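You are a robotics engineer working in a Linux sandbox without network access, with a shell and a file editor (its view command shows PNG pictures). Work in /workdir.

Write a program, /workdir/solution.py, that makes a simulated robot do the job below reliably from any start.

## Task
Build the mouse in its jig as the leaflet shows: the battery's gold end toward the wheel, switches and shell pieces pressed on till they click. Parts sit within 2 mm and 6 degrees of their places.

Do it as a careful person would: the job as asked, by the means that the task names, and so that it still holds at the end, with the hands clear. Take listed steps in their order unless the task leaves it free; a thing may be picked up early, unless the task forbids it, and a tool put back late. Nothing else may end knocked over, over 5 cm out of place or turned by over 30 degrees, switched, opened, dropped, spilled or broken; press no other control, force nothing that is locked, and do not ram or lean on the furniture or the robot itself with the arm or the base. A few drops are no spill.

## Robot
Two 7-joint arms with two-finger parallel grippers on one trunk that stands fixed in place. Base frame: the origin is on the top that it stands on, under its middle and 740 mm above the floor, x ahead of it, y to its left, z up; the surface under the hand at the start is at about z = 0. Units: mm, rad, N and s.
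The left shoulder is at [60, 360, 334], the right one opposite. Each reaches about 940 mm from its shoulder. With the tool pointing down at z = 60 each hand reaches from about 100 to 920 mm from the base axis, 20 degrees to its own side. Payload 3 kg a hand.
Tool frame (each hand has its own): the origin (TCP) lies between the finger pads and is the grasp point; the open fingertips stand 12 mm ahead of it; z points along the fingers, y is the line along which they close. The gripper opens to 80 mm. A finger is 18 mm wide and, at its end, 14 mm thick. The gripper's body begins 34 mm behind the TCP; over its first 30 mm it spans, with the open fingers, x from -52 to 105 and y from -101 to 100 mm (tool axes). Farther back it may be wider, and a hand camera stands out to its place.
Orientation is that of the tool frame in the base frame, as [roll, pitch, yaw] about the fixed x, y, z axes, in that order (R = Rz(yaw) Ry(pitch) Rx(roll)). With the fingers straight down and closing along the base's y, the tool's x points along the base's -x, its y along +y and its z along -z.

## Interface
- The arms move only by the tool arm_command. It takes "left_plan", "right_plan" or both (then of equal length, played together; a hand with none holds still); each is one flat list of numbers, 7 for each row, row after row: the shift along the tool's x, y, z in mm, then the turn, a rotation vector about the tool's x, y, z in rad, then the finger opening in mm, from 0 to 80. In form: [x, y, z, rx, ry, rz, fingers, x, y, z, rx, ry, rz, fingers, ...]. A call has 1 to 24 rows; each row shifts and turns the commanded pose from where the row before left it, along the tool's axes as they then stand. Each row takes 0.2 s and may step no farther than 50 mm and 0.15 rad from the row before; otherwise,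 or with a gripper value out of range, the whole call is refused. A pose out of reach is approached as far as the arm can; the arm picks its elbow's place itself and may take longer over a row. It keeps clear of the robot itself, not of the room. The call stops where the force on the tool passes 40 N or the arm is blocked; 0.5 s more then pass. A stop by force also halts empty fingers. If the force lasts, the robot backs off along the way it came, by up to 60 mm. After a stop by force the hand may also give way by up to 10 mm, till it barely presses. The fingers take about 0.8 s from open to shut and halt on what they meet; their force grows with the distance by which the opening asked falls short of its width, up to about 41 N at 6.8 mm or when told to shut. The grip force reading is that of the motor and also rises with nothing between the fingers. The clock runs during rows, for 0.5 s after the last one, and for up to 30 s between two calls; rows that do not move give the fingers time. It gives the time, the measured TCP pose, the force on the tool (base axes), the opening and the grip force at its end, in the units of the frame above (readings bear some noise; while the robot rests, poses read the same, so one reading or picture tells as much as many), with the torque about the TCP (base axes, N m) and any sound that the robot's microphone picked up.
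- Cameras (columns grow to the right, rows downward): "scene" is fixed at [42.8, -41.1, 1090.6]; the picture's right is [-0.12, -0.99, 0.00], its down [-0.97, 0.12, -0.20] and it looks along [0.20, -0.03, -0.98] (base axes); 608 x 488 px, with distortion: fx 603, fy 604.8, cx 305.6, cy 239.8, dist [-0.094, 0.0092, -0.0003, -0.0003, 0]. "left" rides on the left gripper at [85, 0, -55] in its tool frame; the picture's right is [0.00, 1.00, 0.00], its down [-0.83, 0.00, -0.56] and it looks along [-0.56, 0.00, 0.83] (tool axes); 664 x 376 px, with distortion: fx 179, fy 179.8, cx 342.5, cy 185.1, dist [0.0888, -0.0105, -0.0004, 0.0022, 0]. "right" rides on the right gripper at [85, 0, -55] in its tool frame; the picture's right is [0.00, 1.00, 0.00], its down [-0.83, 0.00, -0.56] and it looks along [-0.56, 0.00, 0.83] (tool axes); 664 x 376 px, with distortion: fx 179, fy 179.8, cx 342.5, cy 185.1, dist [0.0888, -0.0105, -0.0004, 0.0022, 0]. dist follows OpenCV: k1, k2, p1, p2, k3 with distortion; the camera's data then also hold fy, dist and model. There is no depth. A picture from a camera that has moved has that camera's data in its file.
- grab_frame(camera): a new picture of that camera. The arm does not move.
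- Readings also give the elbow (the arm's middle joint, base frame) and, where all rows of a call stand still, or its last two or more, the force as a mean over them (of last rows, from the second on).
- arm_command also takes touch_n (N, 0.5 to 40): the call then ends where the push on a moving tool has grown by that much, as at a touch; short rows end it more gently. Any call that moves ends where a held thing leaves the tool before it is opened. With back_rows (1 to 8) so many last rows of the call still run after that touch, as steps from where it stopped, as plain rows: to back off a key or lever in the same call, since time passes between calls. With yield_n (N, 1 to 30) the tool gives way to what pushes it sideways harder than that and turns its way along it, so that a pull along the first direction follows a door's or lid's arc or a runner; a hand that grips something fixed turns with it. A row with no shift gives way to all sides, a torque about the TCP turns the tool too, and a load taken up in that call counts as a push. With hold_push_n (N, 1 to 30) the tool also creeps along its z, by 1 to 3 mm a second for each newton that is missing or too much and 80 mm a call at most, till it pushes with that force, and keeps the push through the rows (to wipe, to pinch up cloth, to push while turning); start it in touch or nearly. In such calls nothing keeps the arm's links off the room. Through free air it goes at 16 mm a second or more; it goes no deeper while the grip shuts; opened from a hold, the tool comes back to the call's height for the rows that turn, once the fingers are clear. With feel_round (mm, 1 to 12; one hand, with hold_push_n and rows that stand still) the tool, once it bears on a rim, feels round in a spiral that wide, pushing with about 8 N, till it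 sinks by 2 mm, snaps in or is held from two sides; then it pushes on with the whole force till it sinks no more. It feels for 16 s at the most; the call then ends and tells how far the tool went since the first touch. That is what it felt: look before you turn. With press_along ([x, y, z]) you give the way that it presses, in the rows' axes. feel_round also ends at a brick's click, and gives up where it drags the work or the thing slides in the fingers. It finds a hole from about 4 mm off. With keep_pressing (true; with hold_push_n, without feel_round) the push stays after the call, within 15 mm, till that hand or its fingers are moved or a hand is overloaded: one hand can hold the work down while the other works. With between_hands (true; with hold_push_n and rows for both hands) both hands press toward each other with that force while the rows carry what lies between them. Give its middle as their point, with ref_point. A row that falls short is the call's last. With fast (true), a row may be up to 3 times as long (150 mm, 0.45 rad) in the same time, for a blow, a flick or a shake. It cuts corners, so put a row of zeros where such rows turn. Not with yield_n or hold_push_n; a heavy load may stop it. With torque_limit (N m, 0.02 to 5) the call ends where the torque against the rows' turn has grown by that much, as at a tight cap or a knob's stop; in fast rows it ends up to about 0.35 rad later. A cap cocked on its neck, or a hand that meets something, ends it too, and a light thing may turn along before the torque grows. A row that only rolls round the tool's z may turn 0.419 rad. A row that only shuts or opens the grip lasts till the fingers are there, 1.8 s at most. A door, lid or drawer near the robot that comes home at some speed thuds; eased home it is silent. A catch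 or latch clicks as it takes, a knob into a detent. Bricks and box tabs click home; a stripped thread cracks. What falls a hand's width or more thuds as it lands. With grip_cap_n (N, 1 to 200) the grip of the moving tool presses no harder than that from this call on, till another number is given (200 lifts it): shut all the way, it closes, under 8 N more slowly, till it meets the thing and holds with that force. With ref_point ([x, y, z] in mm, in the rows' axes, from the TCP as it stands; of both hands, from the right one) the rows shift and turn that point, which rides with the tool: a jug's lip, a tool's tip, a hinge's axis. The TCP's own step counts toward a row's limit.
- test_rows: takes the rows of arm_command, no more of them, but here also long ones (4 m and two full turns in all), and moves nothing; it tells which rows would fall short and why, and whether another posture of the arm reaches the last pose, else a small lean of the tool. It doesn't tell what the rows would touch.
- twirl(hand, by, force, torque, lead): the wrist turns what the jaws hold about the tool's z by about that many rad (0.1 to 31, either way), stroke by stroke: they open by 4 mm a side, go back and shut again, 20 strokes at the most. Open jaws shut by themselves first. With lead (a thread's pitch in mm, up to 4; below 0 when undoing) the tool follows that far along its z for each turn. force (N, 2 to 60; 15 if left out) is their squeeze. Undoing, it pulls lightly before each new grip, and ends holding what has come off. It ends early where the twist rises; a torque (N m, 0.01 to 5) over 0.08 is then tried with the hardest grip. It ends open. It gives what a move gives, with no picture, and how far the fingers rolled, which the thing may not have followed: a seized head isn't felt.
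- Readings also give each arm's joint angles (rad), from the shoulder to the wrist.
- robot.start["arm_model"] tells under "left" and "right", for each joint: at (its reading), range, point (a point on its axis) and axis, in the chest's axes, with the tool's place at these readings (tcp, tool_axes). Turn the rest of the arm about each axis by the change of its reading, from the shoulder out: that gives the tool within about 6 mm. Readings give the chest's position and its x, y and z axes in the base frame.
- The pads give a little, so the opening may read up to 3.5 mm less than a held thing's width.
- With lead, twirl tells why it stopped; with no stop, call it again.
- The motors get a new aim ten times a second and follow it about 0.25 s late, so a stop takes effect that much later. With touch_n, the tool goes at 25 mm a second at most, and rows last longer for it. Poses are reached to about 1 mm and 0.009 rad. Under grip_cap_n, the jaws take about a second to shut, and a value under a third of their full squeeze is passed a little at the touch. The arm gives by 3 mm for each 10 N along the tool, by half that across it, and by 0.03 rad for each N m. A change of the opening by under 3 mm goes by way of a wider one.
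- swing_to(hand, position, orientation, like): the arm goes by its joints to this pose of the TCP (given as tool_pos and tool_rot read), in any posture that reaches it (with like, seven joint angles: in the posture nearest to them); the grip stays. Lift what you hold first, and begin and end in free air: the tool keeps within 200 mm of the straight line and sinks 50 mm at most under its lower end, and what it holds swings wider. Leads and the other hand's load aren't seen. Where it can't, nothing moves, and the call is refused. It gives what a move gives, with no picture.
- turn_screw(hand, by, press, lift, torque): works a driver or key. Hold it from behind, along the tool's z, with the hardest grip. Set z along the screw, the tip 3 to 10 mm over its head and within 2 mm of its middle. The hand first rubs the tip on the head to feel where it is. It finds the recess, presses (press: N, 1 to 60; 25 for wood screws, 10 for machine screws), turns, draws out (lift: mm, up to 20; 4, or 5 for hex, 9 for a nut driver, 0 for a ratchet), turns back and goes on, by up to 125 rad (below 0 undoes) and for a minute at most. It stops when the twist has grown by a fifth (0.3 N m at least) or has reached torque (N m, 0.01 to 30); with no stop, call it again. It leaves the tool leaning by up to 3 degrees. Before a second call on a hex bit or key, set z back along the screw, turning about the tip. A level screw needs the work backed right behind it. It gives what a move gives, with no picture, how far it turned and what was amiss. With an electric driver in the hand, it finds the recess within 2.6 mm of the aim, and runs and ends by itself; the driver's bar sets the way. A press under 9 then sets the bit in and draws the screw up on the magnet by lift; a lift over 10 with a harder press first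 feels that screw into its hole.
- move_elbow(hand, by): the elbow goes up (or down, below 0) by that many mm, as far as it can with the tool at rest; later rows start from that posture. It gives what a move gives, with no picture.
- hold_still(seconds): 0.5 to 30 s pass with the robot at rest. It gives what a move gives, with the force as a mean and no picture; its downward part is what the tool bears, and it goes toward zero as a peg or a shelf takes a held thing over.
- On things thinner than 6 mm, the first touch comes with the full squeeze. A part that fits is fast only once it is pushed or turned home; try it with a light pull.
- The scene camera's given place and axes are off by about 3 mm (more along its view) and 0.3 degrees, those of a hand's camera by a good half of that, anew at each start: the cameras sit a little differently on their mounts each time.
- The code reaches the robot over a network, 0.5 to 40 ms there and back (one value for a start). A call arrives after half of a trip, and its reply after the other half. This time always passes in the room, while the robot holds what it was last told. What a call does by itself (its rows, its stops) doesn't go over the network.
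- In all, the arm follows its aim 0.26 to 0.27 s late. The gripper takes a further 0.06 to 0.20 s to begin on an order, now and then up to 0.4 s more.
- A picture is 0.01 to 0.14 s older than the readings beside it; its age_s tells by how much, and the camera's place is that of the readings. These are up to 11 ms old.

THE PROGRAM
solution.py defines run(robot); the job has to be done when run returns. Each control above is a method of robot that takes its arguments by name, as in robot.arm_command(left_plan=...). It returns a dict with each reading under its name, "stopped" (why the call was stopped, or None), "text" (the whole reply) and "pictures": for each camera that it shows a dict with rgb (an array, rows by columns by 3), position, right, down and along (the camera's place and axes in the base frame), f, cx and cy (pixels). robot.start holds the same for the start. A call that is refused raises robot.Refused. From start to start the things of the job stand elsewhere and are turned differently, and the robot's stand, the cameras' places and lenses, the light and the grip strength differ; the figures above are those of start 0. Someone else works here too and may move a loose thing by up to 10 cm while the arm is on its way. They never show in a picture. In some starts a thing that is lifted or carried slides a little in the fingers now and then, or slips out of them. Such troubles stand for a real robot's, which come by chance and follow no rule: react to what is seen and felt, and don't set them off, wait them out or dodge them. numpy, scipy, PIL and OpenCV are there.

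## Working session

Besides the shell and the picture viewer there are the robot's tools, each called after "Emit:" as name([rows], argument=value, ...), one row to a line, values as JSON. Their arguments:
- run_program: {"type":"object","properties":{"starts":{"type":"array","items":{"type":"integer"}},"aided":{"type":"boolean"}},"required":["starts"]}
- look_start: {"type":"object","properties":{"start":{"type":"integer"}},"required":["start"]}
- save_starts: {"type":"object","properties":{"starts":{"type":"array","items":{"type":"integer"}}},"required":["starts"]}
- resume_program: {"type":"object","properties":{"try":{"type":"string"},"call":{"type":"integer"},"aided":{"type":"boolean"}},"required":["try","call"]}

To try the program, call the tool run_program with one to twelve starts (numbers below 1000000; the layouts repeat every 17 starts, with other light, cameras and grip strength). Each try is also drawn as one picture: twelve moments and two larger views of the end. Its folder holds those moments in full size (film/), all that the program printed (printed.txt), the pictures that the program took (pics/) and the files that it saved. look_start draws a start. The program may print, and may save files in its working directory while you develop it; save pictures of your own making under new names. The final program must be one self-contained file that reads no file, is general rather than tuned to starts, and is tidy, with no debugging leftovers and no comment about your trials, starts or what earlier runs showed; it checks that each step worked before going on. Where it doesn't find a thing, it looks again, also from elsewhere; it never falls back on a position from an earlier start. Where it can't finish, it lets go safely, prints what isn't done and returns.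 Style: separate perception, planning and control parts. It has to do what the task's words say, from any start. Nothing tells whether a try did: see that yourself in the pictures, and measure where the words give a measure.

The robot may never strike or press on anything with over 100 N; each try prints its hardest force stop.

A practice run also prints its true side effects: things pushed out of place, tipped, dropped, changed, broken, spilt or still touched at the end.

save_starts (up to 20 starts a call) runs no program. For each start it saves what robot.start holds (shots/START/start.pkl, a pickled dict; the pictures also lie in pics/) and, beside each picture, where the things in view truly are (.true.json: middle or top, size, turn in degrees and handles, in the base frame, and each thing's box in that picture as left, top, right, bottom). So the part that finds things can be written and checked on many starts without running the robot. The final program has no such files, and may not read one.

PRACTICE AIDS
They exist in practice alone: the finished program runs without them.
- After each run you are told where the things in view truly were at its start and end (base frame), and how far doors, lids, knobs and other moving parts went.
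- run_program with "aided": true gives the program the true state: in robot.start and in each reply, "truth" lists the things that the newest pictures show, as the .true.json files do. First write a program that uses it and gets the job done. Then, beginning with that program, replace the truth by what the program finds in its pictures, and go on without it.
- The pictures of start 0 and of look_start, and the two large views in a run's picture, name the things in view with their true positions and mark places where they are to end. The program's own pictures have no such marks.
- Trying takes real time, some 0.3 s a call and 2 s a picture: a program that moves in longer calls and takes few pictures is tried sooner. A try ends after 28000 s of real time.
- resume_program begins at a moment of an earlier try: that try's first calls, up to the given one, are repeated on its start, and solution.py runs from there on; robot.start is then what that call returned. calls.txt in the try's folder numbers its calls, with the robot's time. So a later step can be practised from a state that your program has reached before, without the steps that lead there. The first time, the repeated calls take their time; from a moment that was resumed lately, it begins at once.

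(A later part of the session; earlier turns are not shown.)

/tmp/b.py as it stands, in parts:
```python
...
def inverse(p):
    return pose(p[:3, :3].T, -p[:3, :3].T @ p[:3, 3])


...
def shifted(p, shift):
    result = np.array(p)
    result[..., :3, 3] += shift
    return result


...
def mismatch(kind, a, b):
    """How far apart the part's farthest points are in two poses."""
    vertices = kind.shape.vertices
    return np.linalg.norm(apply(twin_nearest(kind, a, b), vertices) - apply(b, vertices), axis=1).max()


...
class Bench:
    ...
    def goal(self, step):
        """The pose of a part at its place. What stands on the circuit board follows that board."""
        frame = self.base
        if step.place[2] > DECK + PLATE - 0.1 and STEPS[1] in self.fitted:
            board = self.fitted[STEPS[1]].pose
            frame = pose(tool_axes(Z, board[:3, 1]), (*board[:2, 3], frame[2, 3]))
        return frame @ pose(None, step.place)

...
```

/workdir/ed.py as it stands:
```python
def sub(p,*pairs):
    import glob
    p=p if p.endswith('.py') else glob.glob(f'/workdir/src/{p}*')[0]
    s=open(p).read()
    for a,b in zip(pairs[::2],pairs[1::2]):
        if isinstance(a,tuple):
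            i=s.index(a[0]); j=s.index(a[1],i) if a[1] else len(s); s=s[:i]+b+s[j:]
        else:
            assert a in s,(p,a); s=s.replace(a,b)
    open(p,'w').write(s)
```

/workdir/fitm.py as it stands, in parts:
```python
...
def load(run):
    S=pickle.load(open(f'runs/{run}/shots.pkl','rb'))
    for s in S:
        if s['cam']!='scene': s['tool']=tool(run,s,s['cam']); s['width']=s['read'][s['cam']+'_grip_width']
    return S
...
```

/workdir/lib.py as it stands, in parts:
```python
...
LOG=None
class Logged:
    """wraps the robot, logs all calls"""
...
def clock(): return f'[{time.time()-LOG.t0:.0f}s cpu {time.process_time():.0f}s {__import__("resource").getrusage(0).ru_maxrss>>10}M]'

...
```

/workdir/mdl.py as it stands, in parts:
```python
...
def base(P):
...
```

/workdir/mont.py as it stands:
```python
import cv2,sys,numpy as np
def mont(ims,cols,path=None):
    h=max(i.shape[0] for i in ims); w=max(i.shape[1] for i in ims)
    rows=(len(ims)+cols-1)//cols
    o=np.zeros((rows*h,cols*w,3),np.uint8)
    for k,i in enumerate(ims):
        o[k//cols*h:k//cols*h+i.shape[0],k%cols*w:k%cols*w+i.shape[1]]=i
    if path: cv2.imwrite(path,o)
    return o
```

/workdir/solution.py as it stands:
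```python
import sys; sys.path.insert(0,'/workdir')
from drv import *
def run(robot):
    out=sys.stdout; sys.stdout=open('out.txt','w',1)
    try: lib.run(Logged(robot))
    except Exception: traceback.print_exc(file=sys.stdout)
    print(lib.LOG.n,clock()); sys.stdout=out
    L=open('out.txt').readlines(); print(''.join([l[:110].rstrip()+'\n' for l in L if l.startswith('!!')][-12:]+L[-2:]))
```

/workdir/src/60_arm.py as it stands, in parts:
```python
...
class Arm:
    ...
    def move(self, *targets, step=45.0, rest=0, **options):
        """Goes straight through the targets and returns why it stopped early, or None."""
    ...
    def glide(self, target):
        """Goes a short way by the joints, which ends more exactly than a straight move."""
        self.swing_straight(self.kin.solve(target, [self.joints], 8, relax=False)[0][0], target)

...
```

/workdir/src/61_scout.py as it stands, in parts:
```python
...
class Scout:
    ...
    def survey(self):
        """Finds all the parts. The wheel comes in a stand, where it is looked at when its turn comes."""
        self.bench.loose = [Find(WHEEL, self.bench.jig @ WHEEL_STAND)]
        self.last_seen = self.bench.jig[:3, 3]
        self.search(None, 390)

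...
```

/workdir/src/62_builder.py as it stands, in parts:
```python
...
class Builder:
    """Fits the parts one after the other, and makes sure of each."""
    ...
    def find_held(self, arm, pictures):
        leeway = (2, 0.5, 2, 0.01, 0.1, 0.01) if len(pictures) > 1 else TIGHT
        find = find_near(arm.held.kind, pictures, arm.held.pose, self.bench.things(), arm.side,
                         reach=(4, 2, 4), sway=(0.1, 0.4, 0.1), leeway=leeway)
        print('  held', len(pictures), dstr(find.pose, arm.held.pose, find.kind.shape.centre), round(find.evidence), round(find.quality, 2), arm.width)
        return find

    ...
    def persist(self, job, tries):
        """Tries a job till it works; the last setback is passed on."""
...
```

```bash
cd /workdir && grep -n "def mismatch" -A8 src/*.py; grep -n "def drift" -A10 src/*.py; cat drv.py; cat lib.py; cat hs.py; python - <<'E'
import pickle,glob
f=glob.glob('shots/*/start.pkl')[0]
print(pickle.load(open(f,'rb')).keys())
E
```

```text
src/24_fit.py:77:def mismatch(kind, a, b):
src/24_fit.py-78-    """How far apart the part's farthest points are in two poses."""
src/24_fit.py-79-    vertices = kind.shape.vertices
src/24_fit.py-80-    return np.linalg.norm(apply(twin_nearest(kind, a, b), vertices) - apply(b, vertices), axis=1).max()
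src/24_fit.py-81-
src/24_fit.py-82-
src/24_fit.py-83-LOOSE = np.array([5, 5, 5, 0.3, 0.3, 0.3])
src/24_fit.py-84-TIGHT = LOOSE / 25
src/24_fit.py-85-RESTING = LOOSE * (1, 1, 0.04, 0.01, 0.01, 1)
src/24_fit.py:134:def drift(a, b, camera):
src/24_fit.py-135-    """How far apart two finds of one part look to a camera."""
src/24_fit.py-136-    rays = [unit(apply(find.pose, find.kind.shape.vertices) - camera[:3, 3]) for find in (a, b)]
src/24_fit.py-137-    return np.linalg.norm(rays[0] - rays[1], axis=1).mean() * np.linalg.norm(a.centre - camera[:3, 3])
src/24_fit.py-138-
src/24_fit.py-139-
src/24_fit.py-140-def judge(kind, views, at):
src/24_fit.py-141-    evidence = length = 0
src/24_fit.py-142-    for view in views:
src/24_fit.py-143-        outline = view.outline(kind.shape, at)
src/24_fit.py-144-        if not len(outline.points):
"""dev driver"""
from lib import *
import lib, traceback
def restore(b,run,call):
    s=pickle.load(open(f'/workdir/runs/{run}/state_{call}.pkl','rb')); F=lambda k:k and Find(KINDS[k[0]],*k[1:])
    b.bench.set_jig(s['jig']); b.bench.base=s.get('base',s['jig']); b.bench.loose=[F(k) for k in s['loose']]; b.bench.fitted={STEPS[i]:F(k) for i,k in s['fitted'].items()}
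    for a,v in zip(b.arms,s['arms']): a.camera.error,a.camera.bias,a.aim,a.opening=v[:4]; a.held=F(v[4])
    b.scout.last_seen=b.bench.jig[:3,3]
def from_truth(b,truth):
    w=np.array([t for t in truth if 'wheel' in t['name']][0]['centre'])-(5,85,14)
    b.bench.set_jig(pose(MR,w))
    for t in truth:
        if t['name'] in TRUE:
            k=TRUE[t['name']]; c=np.array(t['centre']); up=min(k.rests+k.shape.rests,key=lambda u:abs(u[2]-np.cos(np.radians(t.get('tilt',0))))) if k is not BATTERY else Z
            b.bench.loose.append(Find(k,lying(k,up,0,np.r_[c[:2],b.bench.level(c)]) if k is not WHEEL else b.bench.jig@WHEEL_STAND))
def true_of(b,kind):
    return [(apply(inverse(b.bench.jig),t['centre']).round(1),t['yaw'],t.get('tilt')) for t in lib.LOG.last.get('truth') or [] if TRUE.get(t['name']) is kind]
class Fake:
    Refused=RuntimeError
    def __init__(s,run,call):
        s.start=pickle.load(open(f'/workdir/runs/{run}/start.pkl','rb'))
        L=read_log(run); n0=len(open(f'/workdir/runs/{run}/calls.txt').readlines())-len(L)
        for n,kw,r,t in L[:call-n0]: s.start.update(r)
def offline(run,call,state):
    b=Builder(Fake(run,call)); restore(b,run,state); return b
"""dev: loads all src parts into one namespace"""
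import os
for _v in('OMP_NUM_THREADS','OPENBLAS_NUM_THREADS'): os.environ[_v]='1'
import glob as _g, pickle, time, sys
for _f in sorted(_g.glob('/workdir/src/*.py')):
    exec(compile(open(_f).read(),_f,'exec'),globals())
np.set_printoptions(precision=2,suppress=True,linewidth=170)
from mont import mont
MR=turn(-Z*np.pi/2)
LOG=None
class Logged:
    """wraps the robot, logs all calls"""
    def __init__(s,robot):
        global LOG; LOG=s
        s._r=robot; s.start=robot.start; s.Refused=robot.Refused; s.n=0; s.truth={}; s.f=open('log.pkl','wb'); s.t0=time.time(); s.fits=0
        pickle.dump({k:v for k,v in s.start.items() if k!='pictures'},open('start.pkl','wb'))
    setbacks=0; limit=1400
    def setback(s):
        s.setbacks+=1
        if s.setbacks>13: raise KeyError("dev setbacks")
        return ''
    def __getattr__(s,name):
        def f(**kw):
            t=time.time()
            if s.n>s.limit or t-s.t0>7000: raise KeyError("dev limit")
            try: r=getattr(s._r,name)(**kw)
            except s.Refused as e:
                print('  REFUSED',s.n,name,*[np.array(kw[k]) for k in('hand','position') if k in kw]); raise
            s.n+=1
            pickle.dump((name,kw,{k:v for k,v in r.items() if k!='pictures'},time.time()-t),s.f); s.f.flush()
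            s.last=r
            return r
        return f
def read_log(run):
    f=open(f'/workdir/runs/{run}/log.pkl','rb'); o=[]
    try:
        while 1: o.append(pickle.load(f))
    except EOFError: return o
def overlay(v,shape,T,px=360,g=.7,edges=True):
    k=px/v.size; im=cv2.resize((255*(np.clip(v.rgb,0,255)/255)**g).astype(np.uint8)[...,::-1],(px,px),interpolation=cv2.INTER_CUBIC).copy()
    if edges:
        o=v.outline(shape,T,max(.5,5/k/v.scale))
        for p in (o.pixels+.5)*k-.5: cv2.circle(im,tuple(np.int32(p*16)),8,(0,255,255),-1,cv2.LINE_AA,4)
    return im
def make_arms(robot):
    rd=dict(robot.start)
    room=Room([np.array(rd['arm_model'][h]['point'][0])+rd['chest position'] for h in('left','right')])
    L,R=[Arm(robot,h,rd,room,Ear()) for h in('left','right')]; L.other=R; R.other=L
    return L,R,room
TRUE={'sensor lens':LENS,'mouse circuit board':CIRCUIT,'red microswitch':SWITCH,'scroll wheel':WHEEL,'mouse battery':BATTERY,'steel weight':WEIGHT,'orange speed key':KEY,'nose strip':NOSE,'left mouse button':LEFT_BUTTON,'right mouse button':RIGHT_BUTTON,'teal palm cover':COVER}
def pstr(T): return f'{T[:3,3].round(2)} {np.degrees(turn_vector(T[:3,:3])).round(1)}'
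def dstr(a,b,p=np.zeros(3)): return f'{(apply(a,p)-apply(b,p)).round(2)} {np.degrees(difference(a,b)[1]).round(1)}'
def pack(p):
    q=Picture.__new__(Picture); q.__dict__.update(p.__dict__); q.rgb=cv2.imencode('.png',p.rgb.astype(np.uint8))[1]; q.open=None; return q
def unpack(q):
    q.rgb=cv2.imdecode(q.rgb,1).astype(np.float32); q.open=np.ones(q.rgb.shape[:2],np.float32); return q
_best_fit=best_fit; _views_of=views_of; LASTV=None; TAG=['']
def views_of(*a,**k):
    global LASTV; LASTV=(a,k); return _views_of(*a,**k)
def best_fit(kind,views,*a,**k):
    f=_best_fit(kind,views,*a,**k); f.views=None
    if kind is BASE: return f
    global TILES
    TILES=[overlay(v,kind.shape,f.pose,300) for v in views]
    cv2.putText(TILES[0],f'{LOG.n if LOG else 0} {TAG[0]} {kind.name} e{f.evidence:.0f} q{f.quality:.2f}',(2,14),0,.45,(255,255,255))
    if LOG:
        LOG.fits+=1; os.makedirs('fit',exist_ok=True); mont(TILES,len(TILES),f'fit/{LOG.n:04d}_{LOG.fits:03d}.jpg')
    return f
_picture=HandCamera.picture
def _pic(self,data):
    p=_picture(self,data); p.call=data.get('call')
    if LOG and p.call:
        os.makedirs('cam',exist_ok=True); pickle.dump((p.pose,data['side'],data['widths'],{k:v[1] for k,v in data['hands'].items()},{k:v for k,v in data.items() if k not in('rgb','hands')}),open(f'cam/{p.call}.pkl','wb'))
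    return p
HandCamera.picture=_pic
_shot=Arm.shot
def _sh(self):
    d=_shot(self); d.update(call=LOG.n,side=self.side,widths={a.side:a.width for a in(self,self.other)}); return d
Arm.shot=_sh
@functools.cache
def pic_files(run):
    calls=[int(l.split()[0]) for l in open(f'/workdir/runs/{run}/calls.txt') if 'grab_frame' in l]
    files=sorted((f for f in _g.glob(f'/workdir/runs/{run}/pics/*.png') if '/000_' not in f),key=lambda f:int(f.split('/')[-1].split('_')[0]))
    return dict(zip(calls[::-1],files[::-1]))
def load_pic(run,call):
    T,side,w,h,d=pickle.load(open(f'/workdir/runs/{run}/cam/{call}.pkl','rb'))
    d['rgb']=cv2.imread(pic_files(run)[call])[...,::-1]; d['hands']={k:(w[k],h[k]) for k in h}
    p=Picture(d,T); p.call=call; p.data=d; return p

def dump(b):
    K=lambda f:f and (KINDS.index(f.kind),f.pose,f.evidence,f.quality,f.sure)
    pickle.dump(dict(jig=b.bench.jig,base=b.bench.base,loose=[K(f) for f in b.bench.loose],fitted={STEPS.index(s):K(f) for s,f in b.bench.fitted.items()},arms=[(a.camera.error,a.camera.bias,a.aim,a.opening,K(a.held)) for a in b.arms]),open(f'state_{LOG.n}.pkl','wb')); return ''
def clock(): return f'[{time.time()-LOG.t0:.0f}s cpu {time.process_time():.0f}s {__import__("resource").getrusage(0).ru_maxrss>>10}M]'

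def truly(f):
    T=[t for t in LOG.last.get('truth') or [] if TRUE.get(t['name']) is f.kind]
    if not T: return ''
    t=min(T,key=lambda t:np.linalg.norm(t['centre']-f.centre)); return f"true {(t['centre']-f.centre).round(1)} yaw {t['yaw']} tilt {t.get('tilt')}"
from drv import *
import glob,collections
for pat in sys.argv[1:]:
  for d in sorted(glob.glob(f'/workdir/runs/{pat}*')):
    run=d.split('/')[-1]
    if not os.path.exists(d+'/log.pkl'): continue
    print(run,' '.join(f'{i}:{r["heard"]}' for i,(n,kw,r,t) in enumerate(read_log(run),1) if r.get('heard')))
dict_keys(['stopped', 'text', 'time', 'left_tool_pos', 'left_tool_rot', 'left_contact_force', 'left_moment', 'left_grip_width', 'left_gripper_force', 'left_joint angles', 'left_elbow', 'right_tool_pos', 'right_tool_rot', 'right_contact_force', 'right_moment', 'right_grip_width', 'right_gripper_force', 'right_joint angles', 'right_elbow', 'chest position', 'chest axes', 'pictures', 'arm_model'])
```

```bash
cd /workdir && cat src/15_parts.py | sed -n 150,251p; cat src/44_plan.py
```

```text
             Hold((side * 17, 30.5, 13), (side * -13, 53, 0), -2, 1.35, 3.5)]
    return Kind(name, 0.62, button_shape(side), holds, rests=[unit((side * -0.94, -0.14, -0.305))])


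BASE = Kind("base", 0.3, base_shape(), [])
LENS = Kind(
    "lens", 0.45, Shape([block(0, 0, 18, 12, 0, 3.8, CLEAR), block(0, 0, 12, 4.8, 3.8, 15, CLEAR)]),
    [Hold((0, 0, 14), 5 * Y), Hold((0, 0, 14.6), 12 * X, 0.6),
     Hold((0, 0, 2), 12 * Y, 0.5), Hold((0, 0, 2), 18 * X, 0.5)],
    symmetries=spins(Z, 2))
CIRCUIT = Kind(
    "circuit board", 0.4, board_shape(),
    [Hold((0, 34, 12), 14 * X), Hold((0, 34, 14), 10 * Y, 0.4),
     Hold((0, 29, 1), 44 * X, 0.5), Hold((0, 13, 1), 26 * X, 0.6), Hold((0, 26, 1), 40 * Y, 0.5)])
SWITCH = Kind(
    "switch", 0.55, Shape([block(0, 0, 5.9, 12.7, 0, 8.7, RED), block(0, 0, 2.7, 2, 8.7, 9.5, CREAM)]),
    [Hold((0, 0, 6.6), 13 * Y), Hold((0, 0, 6.6), 6 * X), Hold((0, 0, 2), 13 * Y, 0.2), Hold((0, 4, 4.4), 6 * X, 0.3),
     Hold((0, 0, 8.1), 13 * Y, 1.2), Hold((0, 0, 0.2), 13 * Y, 0.5), Hold((0, 4, 0.2), 6 * X, 0.5)],
    symmetries=spins(Z, 2))
UPENDED = turned_about(np.eye(4), np.pi * Y, 4.35 * Z)
WHEEL = Kind(
    "wheel", 0.4, Shape([prism(circle(0, 0, 11.6, 28), -3.5, 3.5, DARK, 0),
                         prism(circle(0, 0, 8.7), -3.6, 3.6, GREY, 0), prism(circle(0, 0, 1.4, 12), -7, 7, GREY, 0)]),
    [Hold((0, 0, 7.5), 7 * X), Hold((0, 0, 0), 23 * Y, 0.5)],
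    symmetries=[a @ b for a in spins(X, 12) for b in spins(Z, 2)], round_about=X, mirrors=0.45)
BATTERY = Kind(
    "battery", 0.62, Shape([prism(circle(0, 0, 7), -24.2, 9.7, BLUE, 1), prism(circle(0, 0, 7), 9.7, 24.3, GOLD, 1),
                            prism(circle(0, 0, 2.4, 12), 24.3, 25.8, STEEL, 1)]),
    [Hold((0, 0, 0), 14 * X), Hold((0, -13, 0), 14 * X, 0.4), Hold((0, 13, 0), 14 * X, 0.4)],
    symmetries=spins(Y, 24), round_about=Y)
WEIGHT = Kind(
    "weight", 0.4, Shape([prism(circle(0, 0, 5.45), -6.9, 6.9, STEEL)]),
    [Hold((0, 0, 5.4), 11 * X), Hold((0, 0, 0), 11 * X)],
    symmetries=[a @ b for a in spins(Z, 12) for b in spins(X, 2)], round_about=Z, mirrors=0.7)
KEY = Kind(
    "speed key", 0.62, Shape([block(0, 0, 5.8, 2.1, 0, 25, ORANGE),
                              prism([(3, 24.3), (3, 26.4), (-13, 27.9), (-13, 25.8)], -4.5, 4.5, ORANGE, 0)]),
    [Hold((0, 0, 5), 2 * Y), Hold((0, 0, 12), 2 * Y), Hold((0, 0, 5), 6 * X, 0.3),
     Hold((0, -5, 26.1), 9 * X), Hold((0, -5, 26.1), (0, 16, -1.5), 0.4)])
NOSE = Kind(
    "nose strip", 0.4, nose_shape(),
    [Hold((0, 54.1, 10), 9 * X, 0.1), Hold((0, 53, 17), 9 * X), Hold((0, 50, 23), 9 * X, 0.1),
     Hold((0, 48.3, 15), (0, -2, 24.3), 2)], mirrors=0.35)
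LEFT_BUTTON, RIGHT_BUTTON = button_kind("left button", -1), button_kind("right button", 1)
COVER = Kind(
    "palm cover", 0.57, cover_shape(),
    [Hold((0, -4, 13), 56 * X), Hold((0, -17, 13), 54 * X, 2),
     Hold((-19, -5, 6), 6 * Y, 0.3), Hold((19, -5, 6), 6 * Y, 0.3)])
SHELLS = LEFT_BUTTON, RIGHT_BUTTON, COVER
STEMMED = KEY, NOSE, *SHELLS
KINDS = LENS, CIRCUIT, SWITCH, WHEEL, BATTERY, WEIGHT, *STEMMED


@dataclass(eq=False)
class Step:
    """A part's place in the mouse.

    Its foot meets the seat's rim `lead` above the place and is safely in below `gate`; from `drop` it may be let go.
    `doubt` is how far to feel for the seat across and along the mouse. To spare its neighbours, it is brought
    down `berth` behind its place and goes in turned by `cant`, and the fingers keep a further `margin` from them.
    Drawing it back by `tuck` frees its front end from what it may rest on.
    """
    kind: Kind
    place: tuple
    foot: tuple
    lead: float
    gate: float
    drop: float = 0.0
    clicks: bool = False
    doubt: tuple = (2, 2)
    berth: float = 0.0
    cant: tuple = (0, 0, 0)
    margin: float = 0.0
    tuck: float = 0.0


STEPS = [Step(LENS, (0, 11.2, FLOOR), (0, 0, 0), 2, 1.1, 0.5),
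         Step(CIRCUIT, (0, 0, DECK), (0, 22, 0), 8.5, 2.5),
         Step(SWITCH, (-12.1, 37, DECK + PLATE), (0, 0, 0), 2.4, 1, clicks=True),
         Step(SWITCH, (12.1, 37, DECK + PLATE), (0, 0, 0), 2.4, 1, clicks=True),
         Step(WHEEL, (0, 34, DECK + 15.6), (0, 0, -6), 14, 8, doubt=(2.5, 0.5)),
         Step(BATTERY, (0, -25.3, FLOOR + 7), (0, 0, 0), 11, 7, 5.2, doubt=(0.3, 2), tuck=2),
         Step(WEIGHT, (-17, -24, FLOOR + 6.6), (0, 0, -6.9), 4.8, 3.3, 2.6),
         Step(WEIGHT, (17, -24, FLOOR + 6.6), (0, 0, -6.9), 4.8, 3.3, 2.6),
         Step(KEY, (0, 18, DECK + PLATE), (0, 0, 0), 8.4, 5.5, clicks=True),
         Step(NOSE, (0, 0, 0), (0, 49.4, 2.8), 9.1, 6.5, clicks=True),
         Step(LEFT_BUTTON, (0, 0, 0), (-19.5, 14.5, 2.7), 11.3, 8.6, 8, clicks=True, cant=(0.09, 0, 0.02), margin=1.6),
         Step(RIGHT_BUTTON, (0, 0, 0), (19.5, 14.5, 2.7), 11.3, 8.6, 8, clicks=True, cant=(0.09, 0, -0.02), margin=1.6),
         Step(COVER, (0, 0, 0), (0, -5, 2.7), 11.3, 9, clicks=True, berth=3)]

BOARD_LOW, BOARD_HIGH = np.array([-400, -110, -12]), np.array([400, 210, 0])
BOARD_RIM = Shape([block(x, y, 20, 2, -12, -0.5, BROWN) for x in range(-390, 400, 20) for y in (-109, 209)]
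                  + [block(x, y, 2, 20, -12, -0.5, BROWN) for x in (-399, 399) for y in range(-100, 210, 20)])
LEAFLET_FOOT = pose(turn(Z * np.pi / 2), (0, 226, -12))
LEAFLET_TOP = 268.0
WHEEL_STAND = pose(None, (-85, 5, 14.1))
HOLDERS = Shape([block(x, y, width, length, 0, height, GREY) for xs, ys, width, length, height in (
    ((-110, 110), (75,), 7, 13, 11.1), ((-117.2, 117.2), (80.3,), 4, 4, 5.4), ((-106.4, 106.4), (112.1,), 4, 4, 5.4),
    ((-244, -206), (40,), 7, 9, 11.1), ((-241.1, -208.9), (-1.9,), 4, 4, 5.4), ((-161, -139), (5,), 6, 44, 8.1),
    ((-185, -140), (-60,), 12.1, 19, 2.7), ((78.6, 97.3), (-53, -17), 3.2, 5.8, 7), ((150,), (5,), 8, 6, 11.1),
    ((150,), (10.7,), 4, 4, 5.4), ((210,), (5,), 9, 5, 6.7)) for x in xs for y in ys]
    + wheel_forks(-85, 5, -0.3, GREY) + [prism(circle(x, y, 3.75), 0, 5.9, GREY) for x, y, _ in PINS])
CARRY_HEIGHT = 110.0
RELEASE = 4.0
SQUEEZE = 1.5
STAND_OFF = 80.0
PASSING_COST = 2.0
DEAD_END = 12.0
STROKE = 45.0


@dataclass(eq=False)
class Approach:
    """How an arm comes to a tool pose: it swings to the start of `path`, then goes straight along it."""
    arm: object
    postures: np.ndarray
    path: list
    cost: float
    width: float = 0.0
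    opening: float = 0.0
    grasp: np.ndarray = None
    lift: np.ndarray = None
    makeshift: bool = False
    number: int = 0

    @property
    def retreat(self):
        return unit(self.path[-2][:3, 3] - self.path[-1][:3, 3])


def backed(tool, distance):
    return shifted(tool, -distance * tool[:3, 2])


def raised(tool, height=CARRY_HEIGHT):
    return shifted(tool, Z * max(height - tool[2, 3], 0))


def retreats(tools):
    """Directions in which hands may leave these poses: straight back, then more toward the work board."""
    return -tools[:, :3, 2], unit(X - tools[:, :3, 2])


def way_to_grasp(tool, retreat):
    """Comes down from the middle of the table, where there is most room."""
    near = shifted(tool, 35 * retreat)
    return [shifted(raised(near), X * np.clip(300 - tool[0, 3], -20, 70)), near, tool]


def levelled(tools):
    """The tool poses, each tipped by a few degrees about the fingertips so that these come evenly near the ground."""
    across, along = (np.arctan2(tools[:, 2, i], -tools[:, 2, 2]) for i in (1, 0))
    twists = np.outer(np.clip(across, -0.15, 0.15), X) - np.outer(along * (np.abs(along) < 0.14), Y)
    return tools @ np.array([turned_about(np.eye(4), twist, 0.8 * TIP * Z) for twist in twists]).reshape(-1, 4, 4)


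def squared(kind, held, width):
    """A part's pose in the tool frame once the pads have turned it flat against themselves."""
    spans = np.array([(held @ twin)[:3, :3] @ hold.span for twin in kind.symmetries for hold in kind.holds])
    span = unit(spans[np.linalg.norm(np.abs(spans) - width * Y, axis=1).argmin()])
    return turned_about(held, np.cross(span * np.sign(span[1]), Y), 0.8 * TIP * Z) if abs(span[1]) > 0.98 else held


def way_to_seat(tool):
    return [raised(tool), shifted(tool, 30 * Z), tool]


def flat_presses(skin, foot, axes):
    """Tool poses in which the ends of the shut fingers lie on a part, each with a cost."""
    for spin, shift in itertools.product(spins(Z, 4), lattice(1.3, 15, 15, 0)):
        tool = pose(axes @ spin[:3, :3] @ DOWN, foot + shift)
        local = apply(inverse(tool), skin)
        under, near = (np.flatnonzero((np.abs(local[:, :2]) < size).all(1)) for size in ((7.5, 12.5), (10, 15)))
        if len(under):
            depth = local[under, 2].min()
            first = skin[under[local[under, 2] < depth + 0.4]]
            on_slope = local[near, 2].min() < depth - 0.3
            cost = 0.3 * np.linalg.norm((first.mean(0) - foot)[:2]) + 0.03 * np.linalg.norm(shift) + 1.5 * on_slope
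            yield tool @ pose(None, Z * (depth - TIP)), cost


def corner_presses(skin, foot):
    """Tool poses in which one corner of the shut fingers stands on a part, each with a cost."""
    spot = skin[(skin[:, 2] - 20 * np.maximum(np.linalg.norm((skin - foot)[:, :2], axis=1), 1)).argmax()]
    for spin, side in itertools.product(spins(Z, 12), (-1, 1)):
        rotation = spin[:3, :3] @ turn((0.35, 0.35 * side, 0)) @ DOWN
        corners = FINGER_MARKS @ rotation.T
        yield pose(rotation, spot - corners[corners[:, 2].argmin()]), 3.5


def leaning(tools):
    return 2.5 * (1 + tools[..., 2, 2])


def cheapest(options):
    best = min(options, key=lambda option: option.cost, default=None)
    return best if best and np.isfinite(best.cost) else None


def least(costs, count):
    order = np.argsort(costs)[:count]
    return order[np.isfinite(costs[order])]


def camera_tools(target, distance, directions, prices):
    """Tool poses whose camera sees the target from the given directions, and their costs."""
    cameras = np.array([pose(tool_axes(-d, np.cross(d, Z)), target + distance * d) for d in directions])
    aims = np.array([pose(turn(X * up) @ turn(Y * aside))
                     for up, aside in ((-0.3, 0), (-0.3, 0.55), (-0.3, -0.55), (0.05, 0), (-0.5, 0))])
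    tools = cameras[:, None, None] @ np.array(spins(Z, 12))[:, None] @ aims @ inverse(CAMERA_MOUNT)
    return tools.reshape(-1, 4, 4), (np.repeat(prices, 12)[:, None] + (0, 0.1, 0.1, 0.15, 0.3)).ravel()


class Hole:
    """Where a seat may lie round its expected place, given where the part has failed to go in."""

    def __init__(self, axes, doubt):
        self.places = lattice(0.1, *doubt, 0) @ axes.T
        self.belief = (1 + np.square(self.places).sum(1) / 0.5) ** -2.5
        self.overlap = np.exp(-np.square(self.places[:, None] - self.places).sum(-1) / 0.2)

    def likeliest(self):
        return self.places[(self.overlap @ self.belief).argmax()]

    def missed(self, place):
        self.belief *= 1 - 0.9 * np.exp(-np.square(self.places - place)[:, :2].sum(1) / 0.15)


class Rake:
    """The ways in which the lower finger of a wide-open hand can push a part toward more room."""

    SPREAD = 70.0

    def __init__(self, find, bench):
        self.centre, self.skin = find.centre, apply(find.pose, thinned(find.kind.shape.skin, 2))
        ways = np.array(spins(Z, 72))[:, :3, 0]
        swept = self.skin + ways[:, None, None] * np.arange(0, STROKE + 1, 3)[:, None, None]
        gaps = np.minimum(skins_of(bench.things([find])).query(swept)[0] - 3, bench.ground_gap(swept)).min(2)
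        ends = self.centre + np.r_[ways, [0 * X]] * STROKE
        room = np.minimum(bench.room.distance(ends + 80 * Z), 130)
        room += np.minimum(skins_of(bench.scenery([find])).query(ends)[0], 30)
        fixed = skins_of(bench.things(bench.loose)).query(swept[:, 2:] + 2 * Z, distance_upper_bound=1)[0]
        gains = np.where((gaps > gaps[:, :1] - 1).all(1) & (fixed > 0.7).all((1, 2)), room[:-1] - room[-1], 0)
        self.ways, self.prices = ways[gains > 8], 30 / gains[gains > 8]

    def tips(self, tools):
        sides = -np.sign(tools[:, 2, 1:2]) * tools[:, :3, 1]
        return tools[:, :3, 3] + TIP * tools[:, :3, 2] + (self.SPREAD / 2 + 10) * sides

    def way_of(self, tools):
        return ((self.centre - self.tips(tools)) @ self.ways.T).argmax(1)

    def options_at(self, tools):
        """Shifts the tool poses so that the finger stands close behind the part; it should meet it low and squarely."""
        way, tips, heights = self.way_of(tools), self.tips(tools), self.skin[:, 2]
        ways, across = self.ways[way], np.cross(self.ways[way], Z)
        behind = ((self.centre - self.skin) @ self.ways.T).max(0)[way, None] + 13
        starts = self.centre - behind * ways + across * np.clip(((tips - self.centre) * across).sum(1), -6, 6)[:, None]
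        starts[:, 2] = np.maximum(tips[:, 2], heights.min() + np.abs(tools[:, 2, :2]) @ (9, 7) + 1.2)
        along = np.einsum("ni,nij->nj", ways, tools[:, :3, :2])
        faces = np.einsum("nij,nj->ni", tools[:, :3, :2], np.trunc(along / np.abs(along).max(1)[:, None]))
        costs = 4 * (starts[:, 2] + 8 * faces[:, 2] - heights.min()) / np.ptp(heights)
        costs += 5 * np.square(unit(faces * (1, 1, 0)) - ways).sum(1)
        options = Grasps(shifted(tools, starts - tips), np.full(len(tools), self.SPREAD), costs + self.prices[way])
        return options[costs < 2.8]


class Planner:
    """Chooses grasps, passes between the hands, and places to look from."""

    def __init__(self, bench, arms):
        self.bench, self.arms = bench, arms
        self.random = np.random.default_rng(1)
        self.seat_grasps = functools.cache(self.seat_grasps)
        self.tried = {step: [] for step in STEPS}

    @staticmethod
    def approaches(arm, paths, costs, others=None):
        if not len(paths):
            return []
        postures, strains = arm.reach.postures([path[::-1] for path in paths], others, arm.joints)
        return [Approach(arm, track[::-1], path, cost + strain)
                for track, path, cost, strain in zip(postures, paths, costs, strains)]

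    def hand_clearance(self, tools):
        """How far the hand stays from the room and from a safe height over all loose parts."""
        balls = apply_each(tools, HAND_BALLS[:, :3])
        return (np.minimum(self.bench.room.distance(balls), balls[..., 2] - LOOSE_TOP) - HAND_BALLS[:, 3]).min(1)

    def seat_grasps(self, step):
        """For each arm, the grasps with which it can set the part in its place."""
        grasps, twins = grasps_of(step.kind), np.array(step.kind.symmetries)
        tools = (self.bench.entry(step, step.drop) @ twins[:, None] @ grasps.poses).reshape(-1, 4, 4)
        number = np.tile(np.arange(len(grasps.costs)), len(twins))
        alike = self.bench.known(step.kind)
        costs = self.bench.crowding(tools, grasps.widths[number] + RELEASE, alike)
        free = np.isfinite(costs)
        costs[free] += self.bench.crowding(tools[free], grasps.widths[number[free]] - SQUEEZE, alike, -step.margin)
        costs += grasps.costs[number] + leaning(tools)
        chosen, result = least(costs, 160 if step.kind in STEMMED else 90), {}
< truncated lines 301-349 >
... up to be seated: at once, by the other hand, or after being laid flat."""
        grasps, twins, seats = grasps_of(find.kind), np.array(find.kind.symmetries), self.seat_grasps(step)
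        tools = (find.pose @ twins[:, None] @ grasps.poses).reshape(-1, 4, 4)
        downward = np.flatnonzero(tools[:, 2, 2] < -0.5)
        number = downward % len(grasps.costs)
        options = Grasps(levelled(tools[downward]), grasps.widths[number], grasps.costs[number])
        if find.kind in (LEFT_BUTTON, RIGHT_BUTTON):
            options = self.scoops(find, options)
        free, openings, costs = self.pick_options(options, [find])
        options, number = options[free], number[free]
        for grasp in self.tried[step]:
            costs += 3 * (np.abs((options.poses - find.pose @ grasp)[:, :3, 2:]) < (0.12, 2)).all((1, 2))
        found = [pick for arm in self.arms
                 for pick in self.picks(arm, find, options, openings, costs + seats[arm].costs[number])]
        if not found or cheapest(found).cost > 5:
            for arm in self.arms:
                onward = DEAD_END * (1.7 + 0.7 * grasps.poses[:, :3, 2] @ find.kind.shape.rests[0])
                order = least(costs + arm.reach.awkwardness(options.poses), len(costs))
                for i in list(dict.fromkeys(number[order]))[:260]:
                    onward[i] = self.takings(arm, grasps.poses[i], grasps.widths[i], step).costs.min(initial=onward[i])
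                if find.kind in (LEFT_BUTTON, RIGHT_BUTTON):
                    onward = np.minimum(onward, np.where(grasps.widths > 50, 4 * PASSING_COST, np.inf))
                frail = (onward[number] >= DEAD_END) & (find.kind is NOSE)
                found += [replace(pick, makeshift=frail[pick.number])
                          for pick in self.picks(arm, find, options, openings, costs + PASSING_COST + onward[number])]
        return cheapest(found)

    def leaning_tools(self, place, count):
        """Tool poses at one place that point more or less down."""
        tools = np.tile(pose(None, place), (count, 1, 1))
        angles = self.random.uniform((-np.pi, -0.8, -0.45), (np.pi, 0.8, 0.45), (count, 3))
        tools[:, :3, :3] = Rotation.from_euler("ZYX", angles).as_matrix() @ DOWN
        return tools

    def fittest(self, options, slack):
        """The tool poses that have most room and cost least, no two of one attitude."""
        tools = options.poses
        costs = options.costs + self.bench.crowding(tools, options.widths + RELEASE, slack=slack)
        costs += np.min([arm.reach.awkwardness(tools) for arm in self.arms], 0) + self.random.uniform(0, 2, len(tools))
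        tools = tools[least(costs, 3000)]
        tools = tools[np.sort(np.unique(np.round(tools[:, :3, :3] / 0.12), axis=0, return_index=True)[1])]
        clear = (tool for tool in tools if self.bench.room.distance(apply(tool, BODY_SKIN)).min() > 4 - 2 * slack)
        return np.array(list(itertools.islice(clear, 300)))

    def varied(self, tools):
        """The tool poses, each turned about the fingertips and shifted a little."""
        moves = np.tile(np.eye(4), (len(tools), 1, 1))
        moves[:, :3, :3] = turn(self.random.normal(0, 0.07, (len(tools), 3)))
        return tools @ shifted(moves, self.random.normal(TIP * (Z - moves[:, :3, 2]), 1.2))

    def bred(self, options_at, tools):
        """Varies the fittest of the options at these tool poses over some generations, asking for ever more room."""
        options = options_at(tools)
        for slack in (5, 2.5, 1.2, 0.5):
            parents = self.fittest(options, slack)
            if len(parents):
                options = options_at(np.r_[parents, self.varied(self.random.choice(parents, 3000))])
        return options

    def makeshift_pick(self, find):
        """Any way to get hold of a part that lies awkwardly, good enough to carry it to a free spot."""
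        skin = apply(find.pose, find.kind.shape.skin)
        tools = self.leaning_tools((*find.centre[:2], skin[:, 2].max() + 8), 12000)
        tools = tools[self.bench.ground_gap(apply_each(tools, BODY_MARKS)).min(1) > -0.5 * find.kind.shape.radius]
        if not len(tools):
            return None
        tools = self.random.choice(tools, 40000)
        spots = self.random.uniform((-8, 0, 5), (8, 0, 11), (len(tools), 3))
        tools[:, :3, 3] = self.random.choice(skin, len(tools)) - np.einsum("nij,nj->ni", tools[:, :3, :3], spots)
        tools = tools[apply_each(tools, FINGER_MARKS)[..., 2].min(1) > skin[:, 2].min() - 1]
        options = self.bred(functools.partial(makeshift_grasps, find), tools)
        free, openings, costs = self.pick_options(options, [])
        options = options[free]
        costs += self.bench.crowding(options.poses, np.maximum(options.widths - 2 * RELEASE, 0), [find])
        best = cheapest([pick for arm in self.arms for pick in self.picks(arm, find, options, openings, costs)])
        return best and replace(best, makeshift=True)

    def raking(self, find):
        """How to set a finger behind a part that cannot be grasped, and the stroke that pushes it toward more room."""
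        rake = Rake(find, self.bench)
        if not len(rake.ways):
            return None
        tools = self.leaning_tools(find.centre * (1, 1, 0), 30000)
        starts = self.random.normal(find.centre * (1, 1, 0) - 25 * self.random.choice(rake.ways, len(tools)), (4, 4, 0))
        options = self.bred(rake.options_at, shifted(tools, starts - rake.tips(tools)))
        free, openings, costs = self.pick_options(options, [])
        options = options[free]
        strokes = STROKE * rake.ways[rake.way_of(options.poses)]
        for share in (0.3, 0.6, 1.0):
            costs += 0.3 * self.bench.crowding(shifted(options.poses, share * strokes), openings, [find])
        best = cheapest([pick for arm in self.arms for pick in self.picks(arm, find, options, openings, costs)])
        return best and (best, strokes[best.number])

    def takings(self, giver, grasp, width, step):
        """The grasps with which the other hand can take a held part over and then seat it."""
        seats, twins = self.seat_grasps(step)[giver.other], np.array(step.kind.symmetries)
        seats = seats[least(seats.costs, max(8, 130 // len(twins)))]
        poses = (twins[:, None] @ seats.poses).reshape(-1, 4, 4)
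        return beside(grasp, width, Grasps(poses, np.tile(seats.widths, len(twins)), np.tile(seats.costs, len(twins))))

    def relays(self, giver, grasp, width, step):
        """The grasps with which the other hand can take a held part over and hand it back ready to be seated."""
        relays = beside(grasp, width, grasps_of(step.kind))
        relays = relays[least(relays.costs, 80)]
        relays.costs += [self.takings(giver.other, *hold, step).costs.min(initial=np.inf)
                         for hold in zip(relays.poses, relays.widths)]
        return relays

    def seating(self, arm, step):
        """How the arm brings a part that it holds to where it may be let go."""
        tools = self.bench.entry(step, step.drop) @ np.array(step.kind.symmetries) @ inverse(arm.held.pose)
        costs = self.bench.crowding(tools, arm.width, slack=1.2 - step.margin) + leaning(tools)
        costs += self.bench.crowding(tools, arm.width + RELEASE + 1, slack=1.2)
        chosen = least(costs, 12)
        return cheapest(self.approaches(arm, [way_to_seat(tool) for tool in tools[chosen]], costs[chosen]))

    def pressing(self, step):
        """How to bring a shut hand's tips onto a part, right over its foot: flat, or else with one corner."""
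        goal, part = self.bench.goal(step), self.bench.fitted.get(step)
        skin, foot = apply(goal, step.kind.shape.skin), apply(goal, step.foot)
        tools, costs = map(np.array, zip(*flat_presses(skin, foot, goal[:3, :3]), *corner_presses(skin, foot)))
        costs += self.bench.crowding(tools, 0, [part], slack=0.3 if part else 0.7)
        chosen = least(costs, 20)
        ways, found = [way_to_seat(tool) for tool in tools[chosen]], []
        for arm in self.arms:
            found += self.approaches(arm, ways, costs[chosen] + 0.001 * np.linalg.norm(foot - arm.pose[:3, 3]))
        return cheapest(found)

    def laying_with(self, arm, up, spot):
        """How to bring a held part down on a spot with one of its directions pointing up."""
        kind = arm.held.kind
        parts = np.array([lying(kind, up, heading, spot) for heading in np.arange(24) * np.pi / 12])
        twins = (parts[:, None] @ np.array(kind.symmetries)).reshape(-1, 4, 4)
        tools = pose(None, Z) @ twins @ inverse(arm.held.pose)
        drops = np.maximum(-self.bench.finger_height(tools, arm.width + RELEASE), 0)
        tools[:, 2, 3] += drops
        costs = self.bench.crowding(tools, arm.width + RELEASE, slack=0.7) + 0.5 * leaning(tools) + drops
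        chosen = least(costs, 30)
        return cheapest(self.approaches(arm, [way_to_seat(tool) for tool in tools[chosen]], costs[chosen]))

    def laying(self, arm, step=None):
        """How to lay a held part on a free spot: as it hangs, or on or tipped toward a side that suits the step."""
        kind, spot, found = arm.held.kind, self.bench.free_spot(), []
        hanging, upright = (arm.pose @ arm.held.pose)[2, :3], -arm.held.pose[2, :3]
        rests = kind.rests + kind.shape.rests[:4] + [Z] * (kind not in STEMMED)
        for rest in distinct_ups(kind, rests) if step else []:
            pick = self.pick(Find(kind, lying(kind, rest, 0, spot)), step)
            onward = pick.cost if pick else 2 * DEAD_END
            rest = max(np.array(kind.symmetries)[:, :3, :3] @ rest, key=upright.dot)
            angle = np.arccos(np.clip(upright @ rest, -1, 1))
            for lean in np.unique(np.minimum(angle, (0.2, 0.4, 0.6, 0.8, np.pi))):
                lay = self.laying_with(arm, turn(lean * unit(np.cross(upright, rest))) @ upright, spot)
                if lay:
                    lay.cost += 2 * onward + 15 * (angle - lean) + self.random.uniform(0, 3)
                    found.append(lay)
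        return cheapest(found) or self.laying_with(arm, hanging, spot) or self.laying_with(arm, upright, spot)

    def rendezvous(self, holder, guest_tool):
        """Approaches that bring the holder's hand, and the other hand to a pose in its tool frame, together."""
        own = np.tile(np.eye(4), (4000, 1, 1))
        own[:, :3, :3] = Rotation.random(len(own), self.random).as_matrix()
        places = self.random.uniform((70, 20, 75), (130, 140, 160), (len(own), 3))
        places[::2, 0] *= -1
        own[:, :3, 3] = apply(self.bench.jig, places)
        tools, costs = {holder: own, holder.other: own @ guest_tool}, 0.006 * (places[:, 1] + places[:, 2] - 80)
        for arm, tool in tools.items():
            room = np.minimum(self.hand_clearance(tool), self.hand_clearance(tool @ pose(None, -STAND_OFF * Z)))
            easy = unit((0.25, -np.sign(arm.kin.shoulder[1]), -1))
            costs += np.where(room > 15, 1 - tool[:, :3, 2] @ easy, np.inf)
        chosen = least(costs, 40)
        pairs = zip(*(self.approaches(arm, [[backed(t, STAND_OFF), backed(t, 40), t] for t in tool[chosen]],
                                      costs[chosen] / 4)
                      for arm, tool in tools.items()))
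        for hold, visit in sorted(pairs, key=lambda pair: pair[0].cost + pair[1].cost):
            if hold.cost + visit.cost < 4 and all(
                    a.arm.reach.clearance(a.postures, b.arm.kin.balls(b.postures[-1])[0], hand=False).min() > 0
                    for a, b in ((hold, visit), (visit, hold))):
                return hold, visit
        return None

    def meeting(self, giver, step):
        """Where the hands meet to pass a part on: the giver's approach and the taker's, or None."""
        hold = giver, inverse(giver.held.pose), giver.width, step
        takings = self.takings(*hold)
        if step.kind in SHELLS and np.isinf(takings.costs).all():
            takings = self.relays(*hold)
        for i in least(takings.costs, 6):
            pair = self.rendezvous(giver, giver.held.pose @ takings.poses[i])
            if pair:
                take = pair[1]
                take.width, take.grasp = takings.widths[i], takings.poses[i]
                take.opening = take.width + 1.5 * RELEASE
                return pair
        return None

    def inspection(self, holder, cameras):
        """How to show a held part to the other hand from a side that the given cameras (tool frame) do not see it from.

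        Gives the holder's approach and the viewer's, or None.
        """
        held, shape = holder.held, holder.held.kind.shape
        marks = apply(held.pose, thinned(shape.skin, shape.radius / 3))
        rays = marks[:, None, None] + ASPECTS[:, None] * np.geomspace(2, 100, 14)[:, None]
        hidden = np.any([box_distance(rays, *box) < 0 for box in hand_boxes(holder.width + 1)], axis=(0, 3)).mean(0)
        breadth = np.abs(ASPECTS @ held.pose[:3, :3] @ shape.normals.T) @ shape.areas
        repeated = sum(ramp(np.abs(ASPECTS @ unit(camera - held.centre)), 0.4, 1) for camera in cameras)
        prices = 3 * hidden + 3 * repeated - 2 * breadth / breadth.max()
        tools, costs = camera_tools(held.centre, 78 + shape.radius, ASPECTS, prices)
        chosen = least(costs + np.square(tools[:, 2, 2] + 0.2), 600)
        gaps = gaps_between_hands(tools[chosen], holder.width, holder.other.width)
        for i in chosen[np.minimum(*gaps) > 18][:40:5]:
            pair = self.rendezvous(holder, tools[i])
            if pair:
                return pair
        return None

    def viewpoint(self, target, distance, price):
        """How to bring a camera to look at the target; `price` gives a cost for each direction from the target."""
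        directions = ASPECTS[ASPECTS[:, 2] > 0.25]
        shells = [camera_tools(target, distance + more, directions, price(directions) + more / 70)
                  for more in (0, 35, 80)]
        tools, costs = map(np.concatenate, zip(*shells))
        costs = np.where(self.hand_clearance(tools) > 14, costs + 0.2 * leaning(tools), np.inf)
        gaps = self.bench.room.distance(apply_each(tools, HAND_BALLS[:, :3])) - HAND_BALLS[:, 3]
        costs += np.exp(-gaps.min(1) / 25)
        found = []
        for arm in self.arms:
            own = costs + 0.1 * np.linalg.norm(turn_vector(tools[:, :3, :3] @ arm.pose[:3, :3].T), axis=1)
            own += 0.001 * np.linalg.norm(target - arm.pose[:3, 3])
            chosen = least(own, 2500)
            for batch in (chosen[:16], chosen[16:200:4], chosen[200:900:10], chosen[900::20]):
                if len(batch) and not (found and cheapest(found).cost < own[batch[0]] + 0.5):
                    options = self.approaches(arm, [[tool] for tool in tools[batch]], own[batch])
                    found += [option for option in options if np.isfinite(option.cost)]
        return cheapest(found)
```

```bash
cd /workdir && cat > e.py <<'E'
from ed import sub
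sub('62','''        moved = mismatch(giver.held.kind, self.find_held(giver, pictures).pose, giver.held.pose)
        self.balked = moved > 2 and not self.balked''','''        moved = np.linalg.norm(self.find_held(giver, pictures).centre - giver.held.centre)
        self.balked = moved > 1.8 and not self.balked''',
'self.bench.goal(step)) < 7:','self.bench.goal(step)) < 9:')
E
python e.py && cat > dev_t.py <<'E'
import sys; sys.path.insert(0,'/workdir')
from drv import *
def trials(b):
    b.persist(b.scout.find_board,3); b.scout.survey()
    rng=np.random.default_rng(int(abs(b.bench.jig[0,3])*1000)%1000); done=set(); real=b.insert
    def insert(arm,step,goal):
        if step in done: return real(arm,step,goal)
        done.add(step); a=rng.uniform(0,6.28); r=rng.uniform(1.8,2.8)
        off=np.array([r*np.cos(a),r*np.sin(a),0])
        if step.kind is BATTERY: off=np.array([0,rng.uniform(3.5,5),0]); b.tk=step.tuck; step.tuck=0
        print('  MISSEAT',off); off=b.bench.base[:3,:3]@off
        tool=goal@inverse(arm.held.pose)
        arm.glide(shifted(tool,off+Z*(step.lead+1.5))); arm.move(shifted(tool,off+Z*(step.drop-1.5)),step=0.7,touch_n=3)
    b.insert=insert; lo=b.lift_off
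    def lift(arm):
        STEPS[5].tuck=2; lo(arm)
    b.lift_off=lift
    for i in (0,1,5,6,7,4):
        b.persist(functools.partial(b.fit,STEPS[i]),5); print('  DONE',STEPS[i].kind.name)
def run(robot):
    out=sys.stdout; sys.stdout=open('out.txt','w',1)
    L=Logged(robot); L.limit=560
    try: trials(Builder(L))
    except Exception: traceback.print_exc(file=sys.stdout)
    print(lib.LOG.n,clock()); sys.stdout=out
    L=open('out.txt').readlines(); print(''.join([l[:110].rstrip()+'\n' for l in L if l.startswith('!!')][-12:]+L[-2:]))
E
cp dev_t.py solution.py; python -c "import lib"
```

```text
(no output)
```

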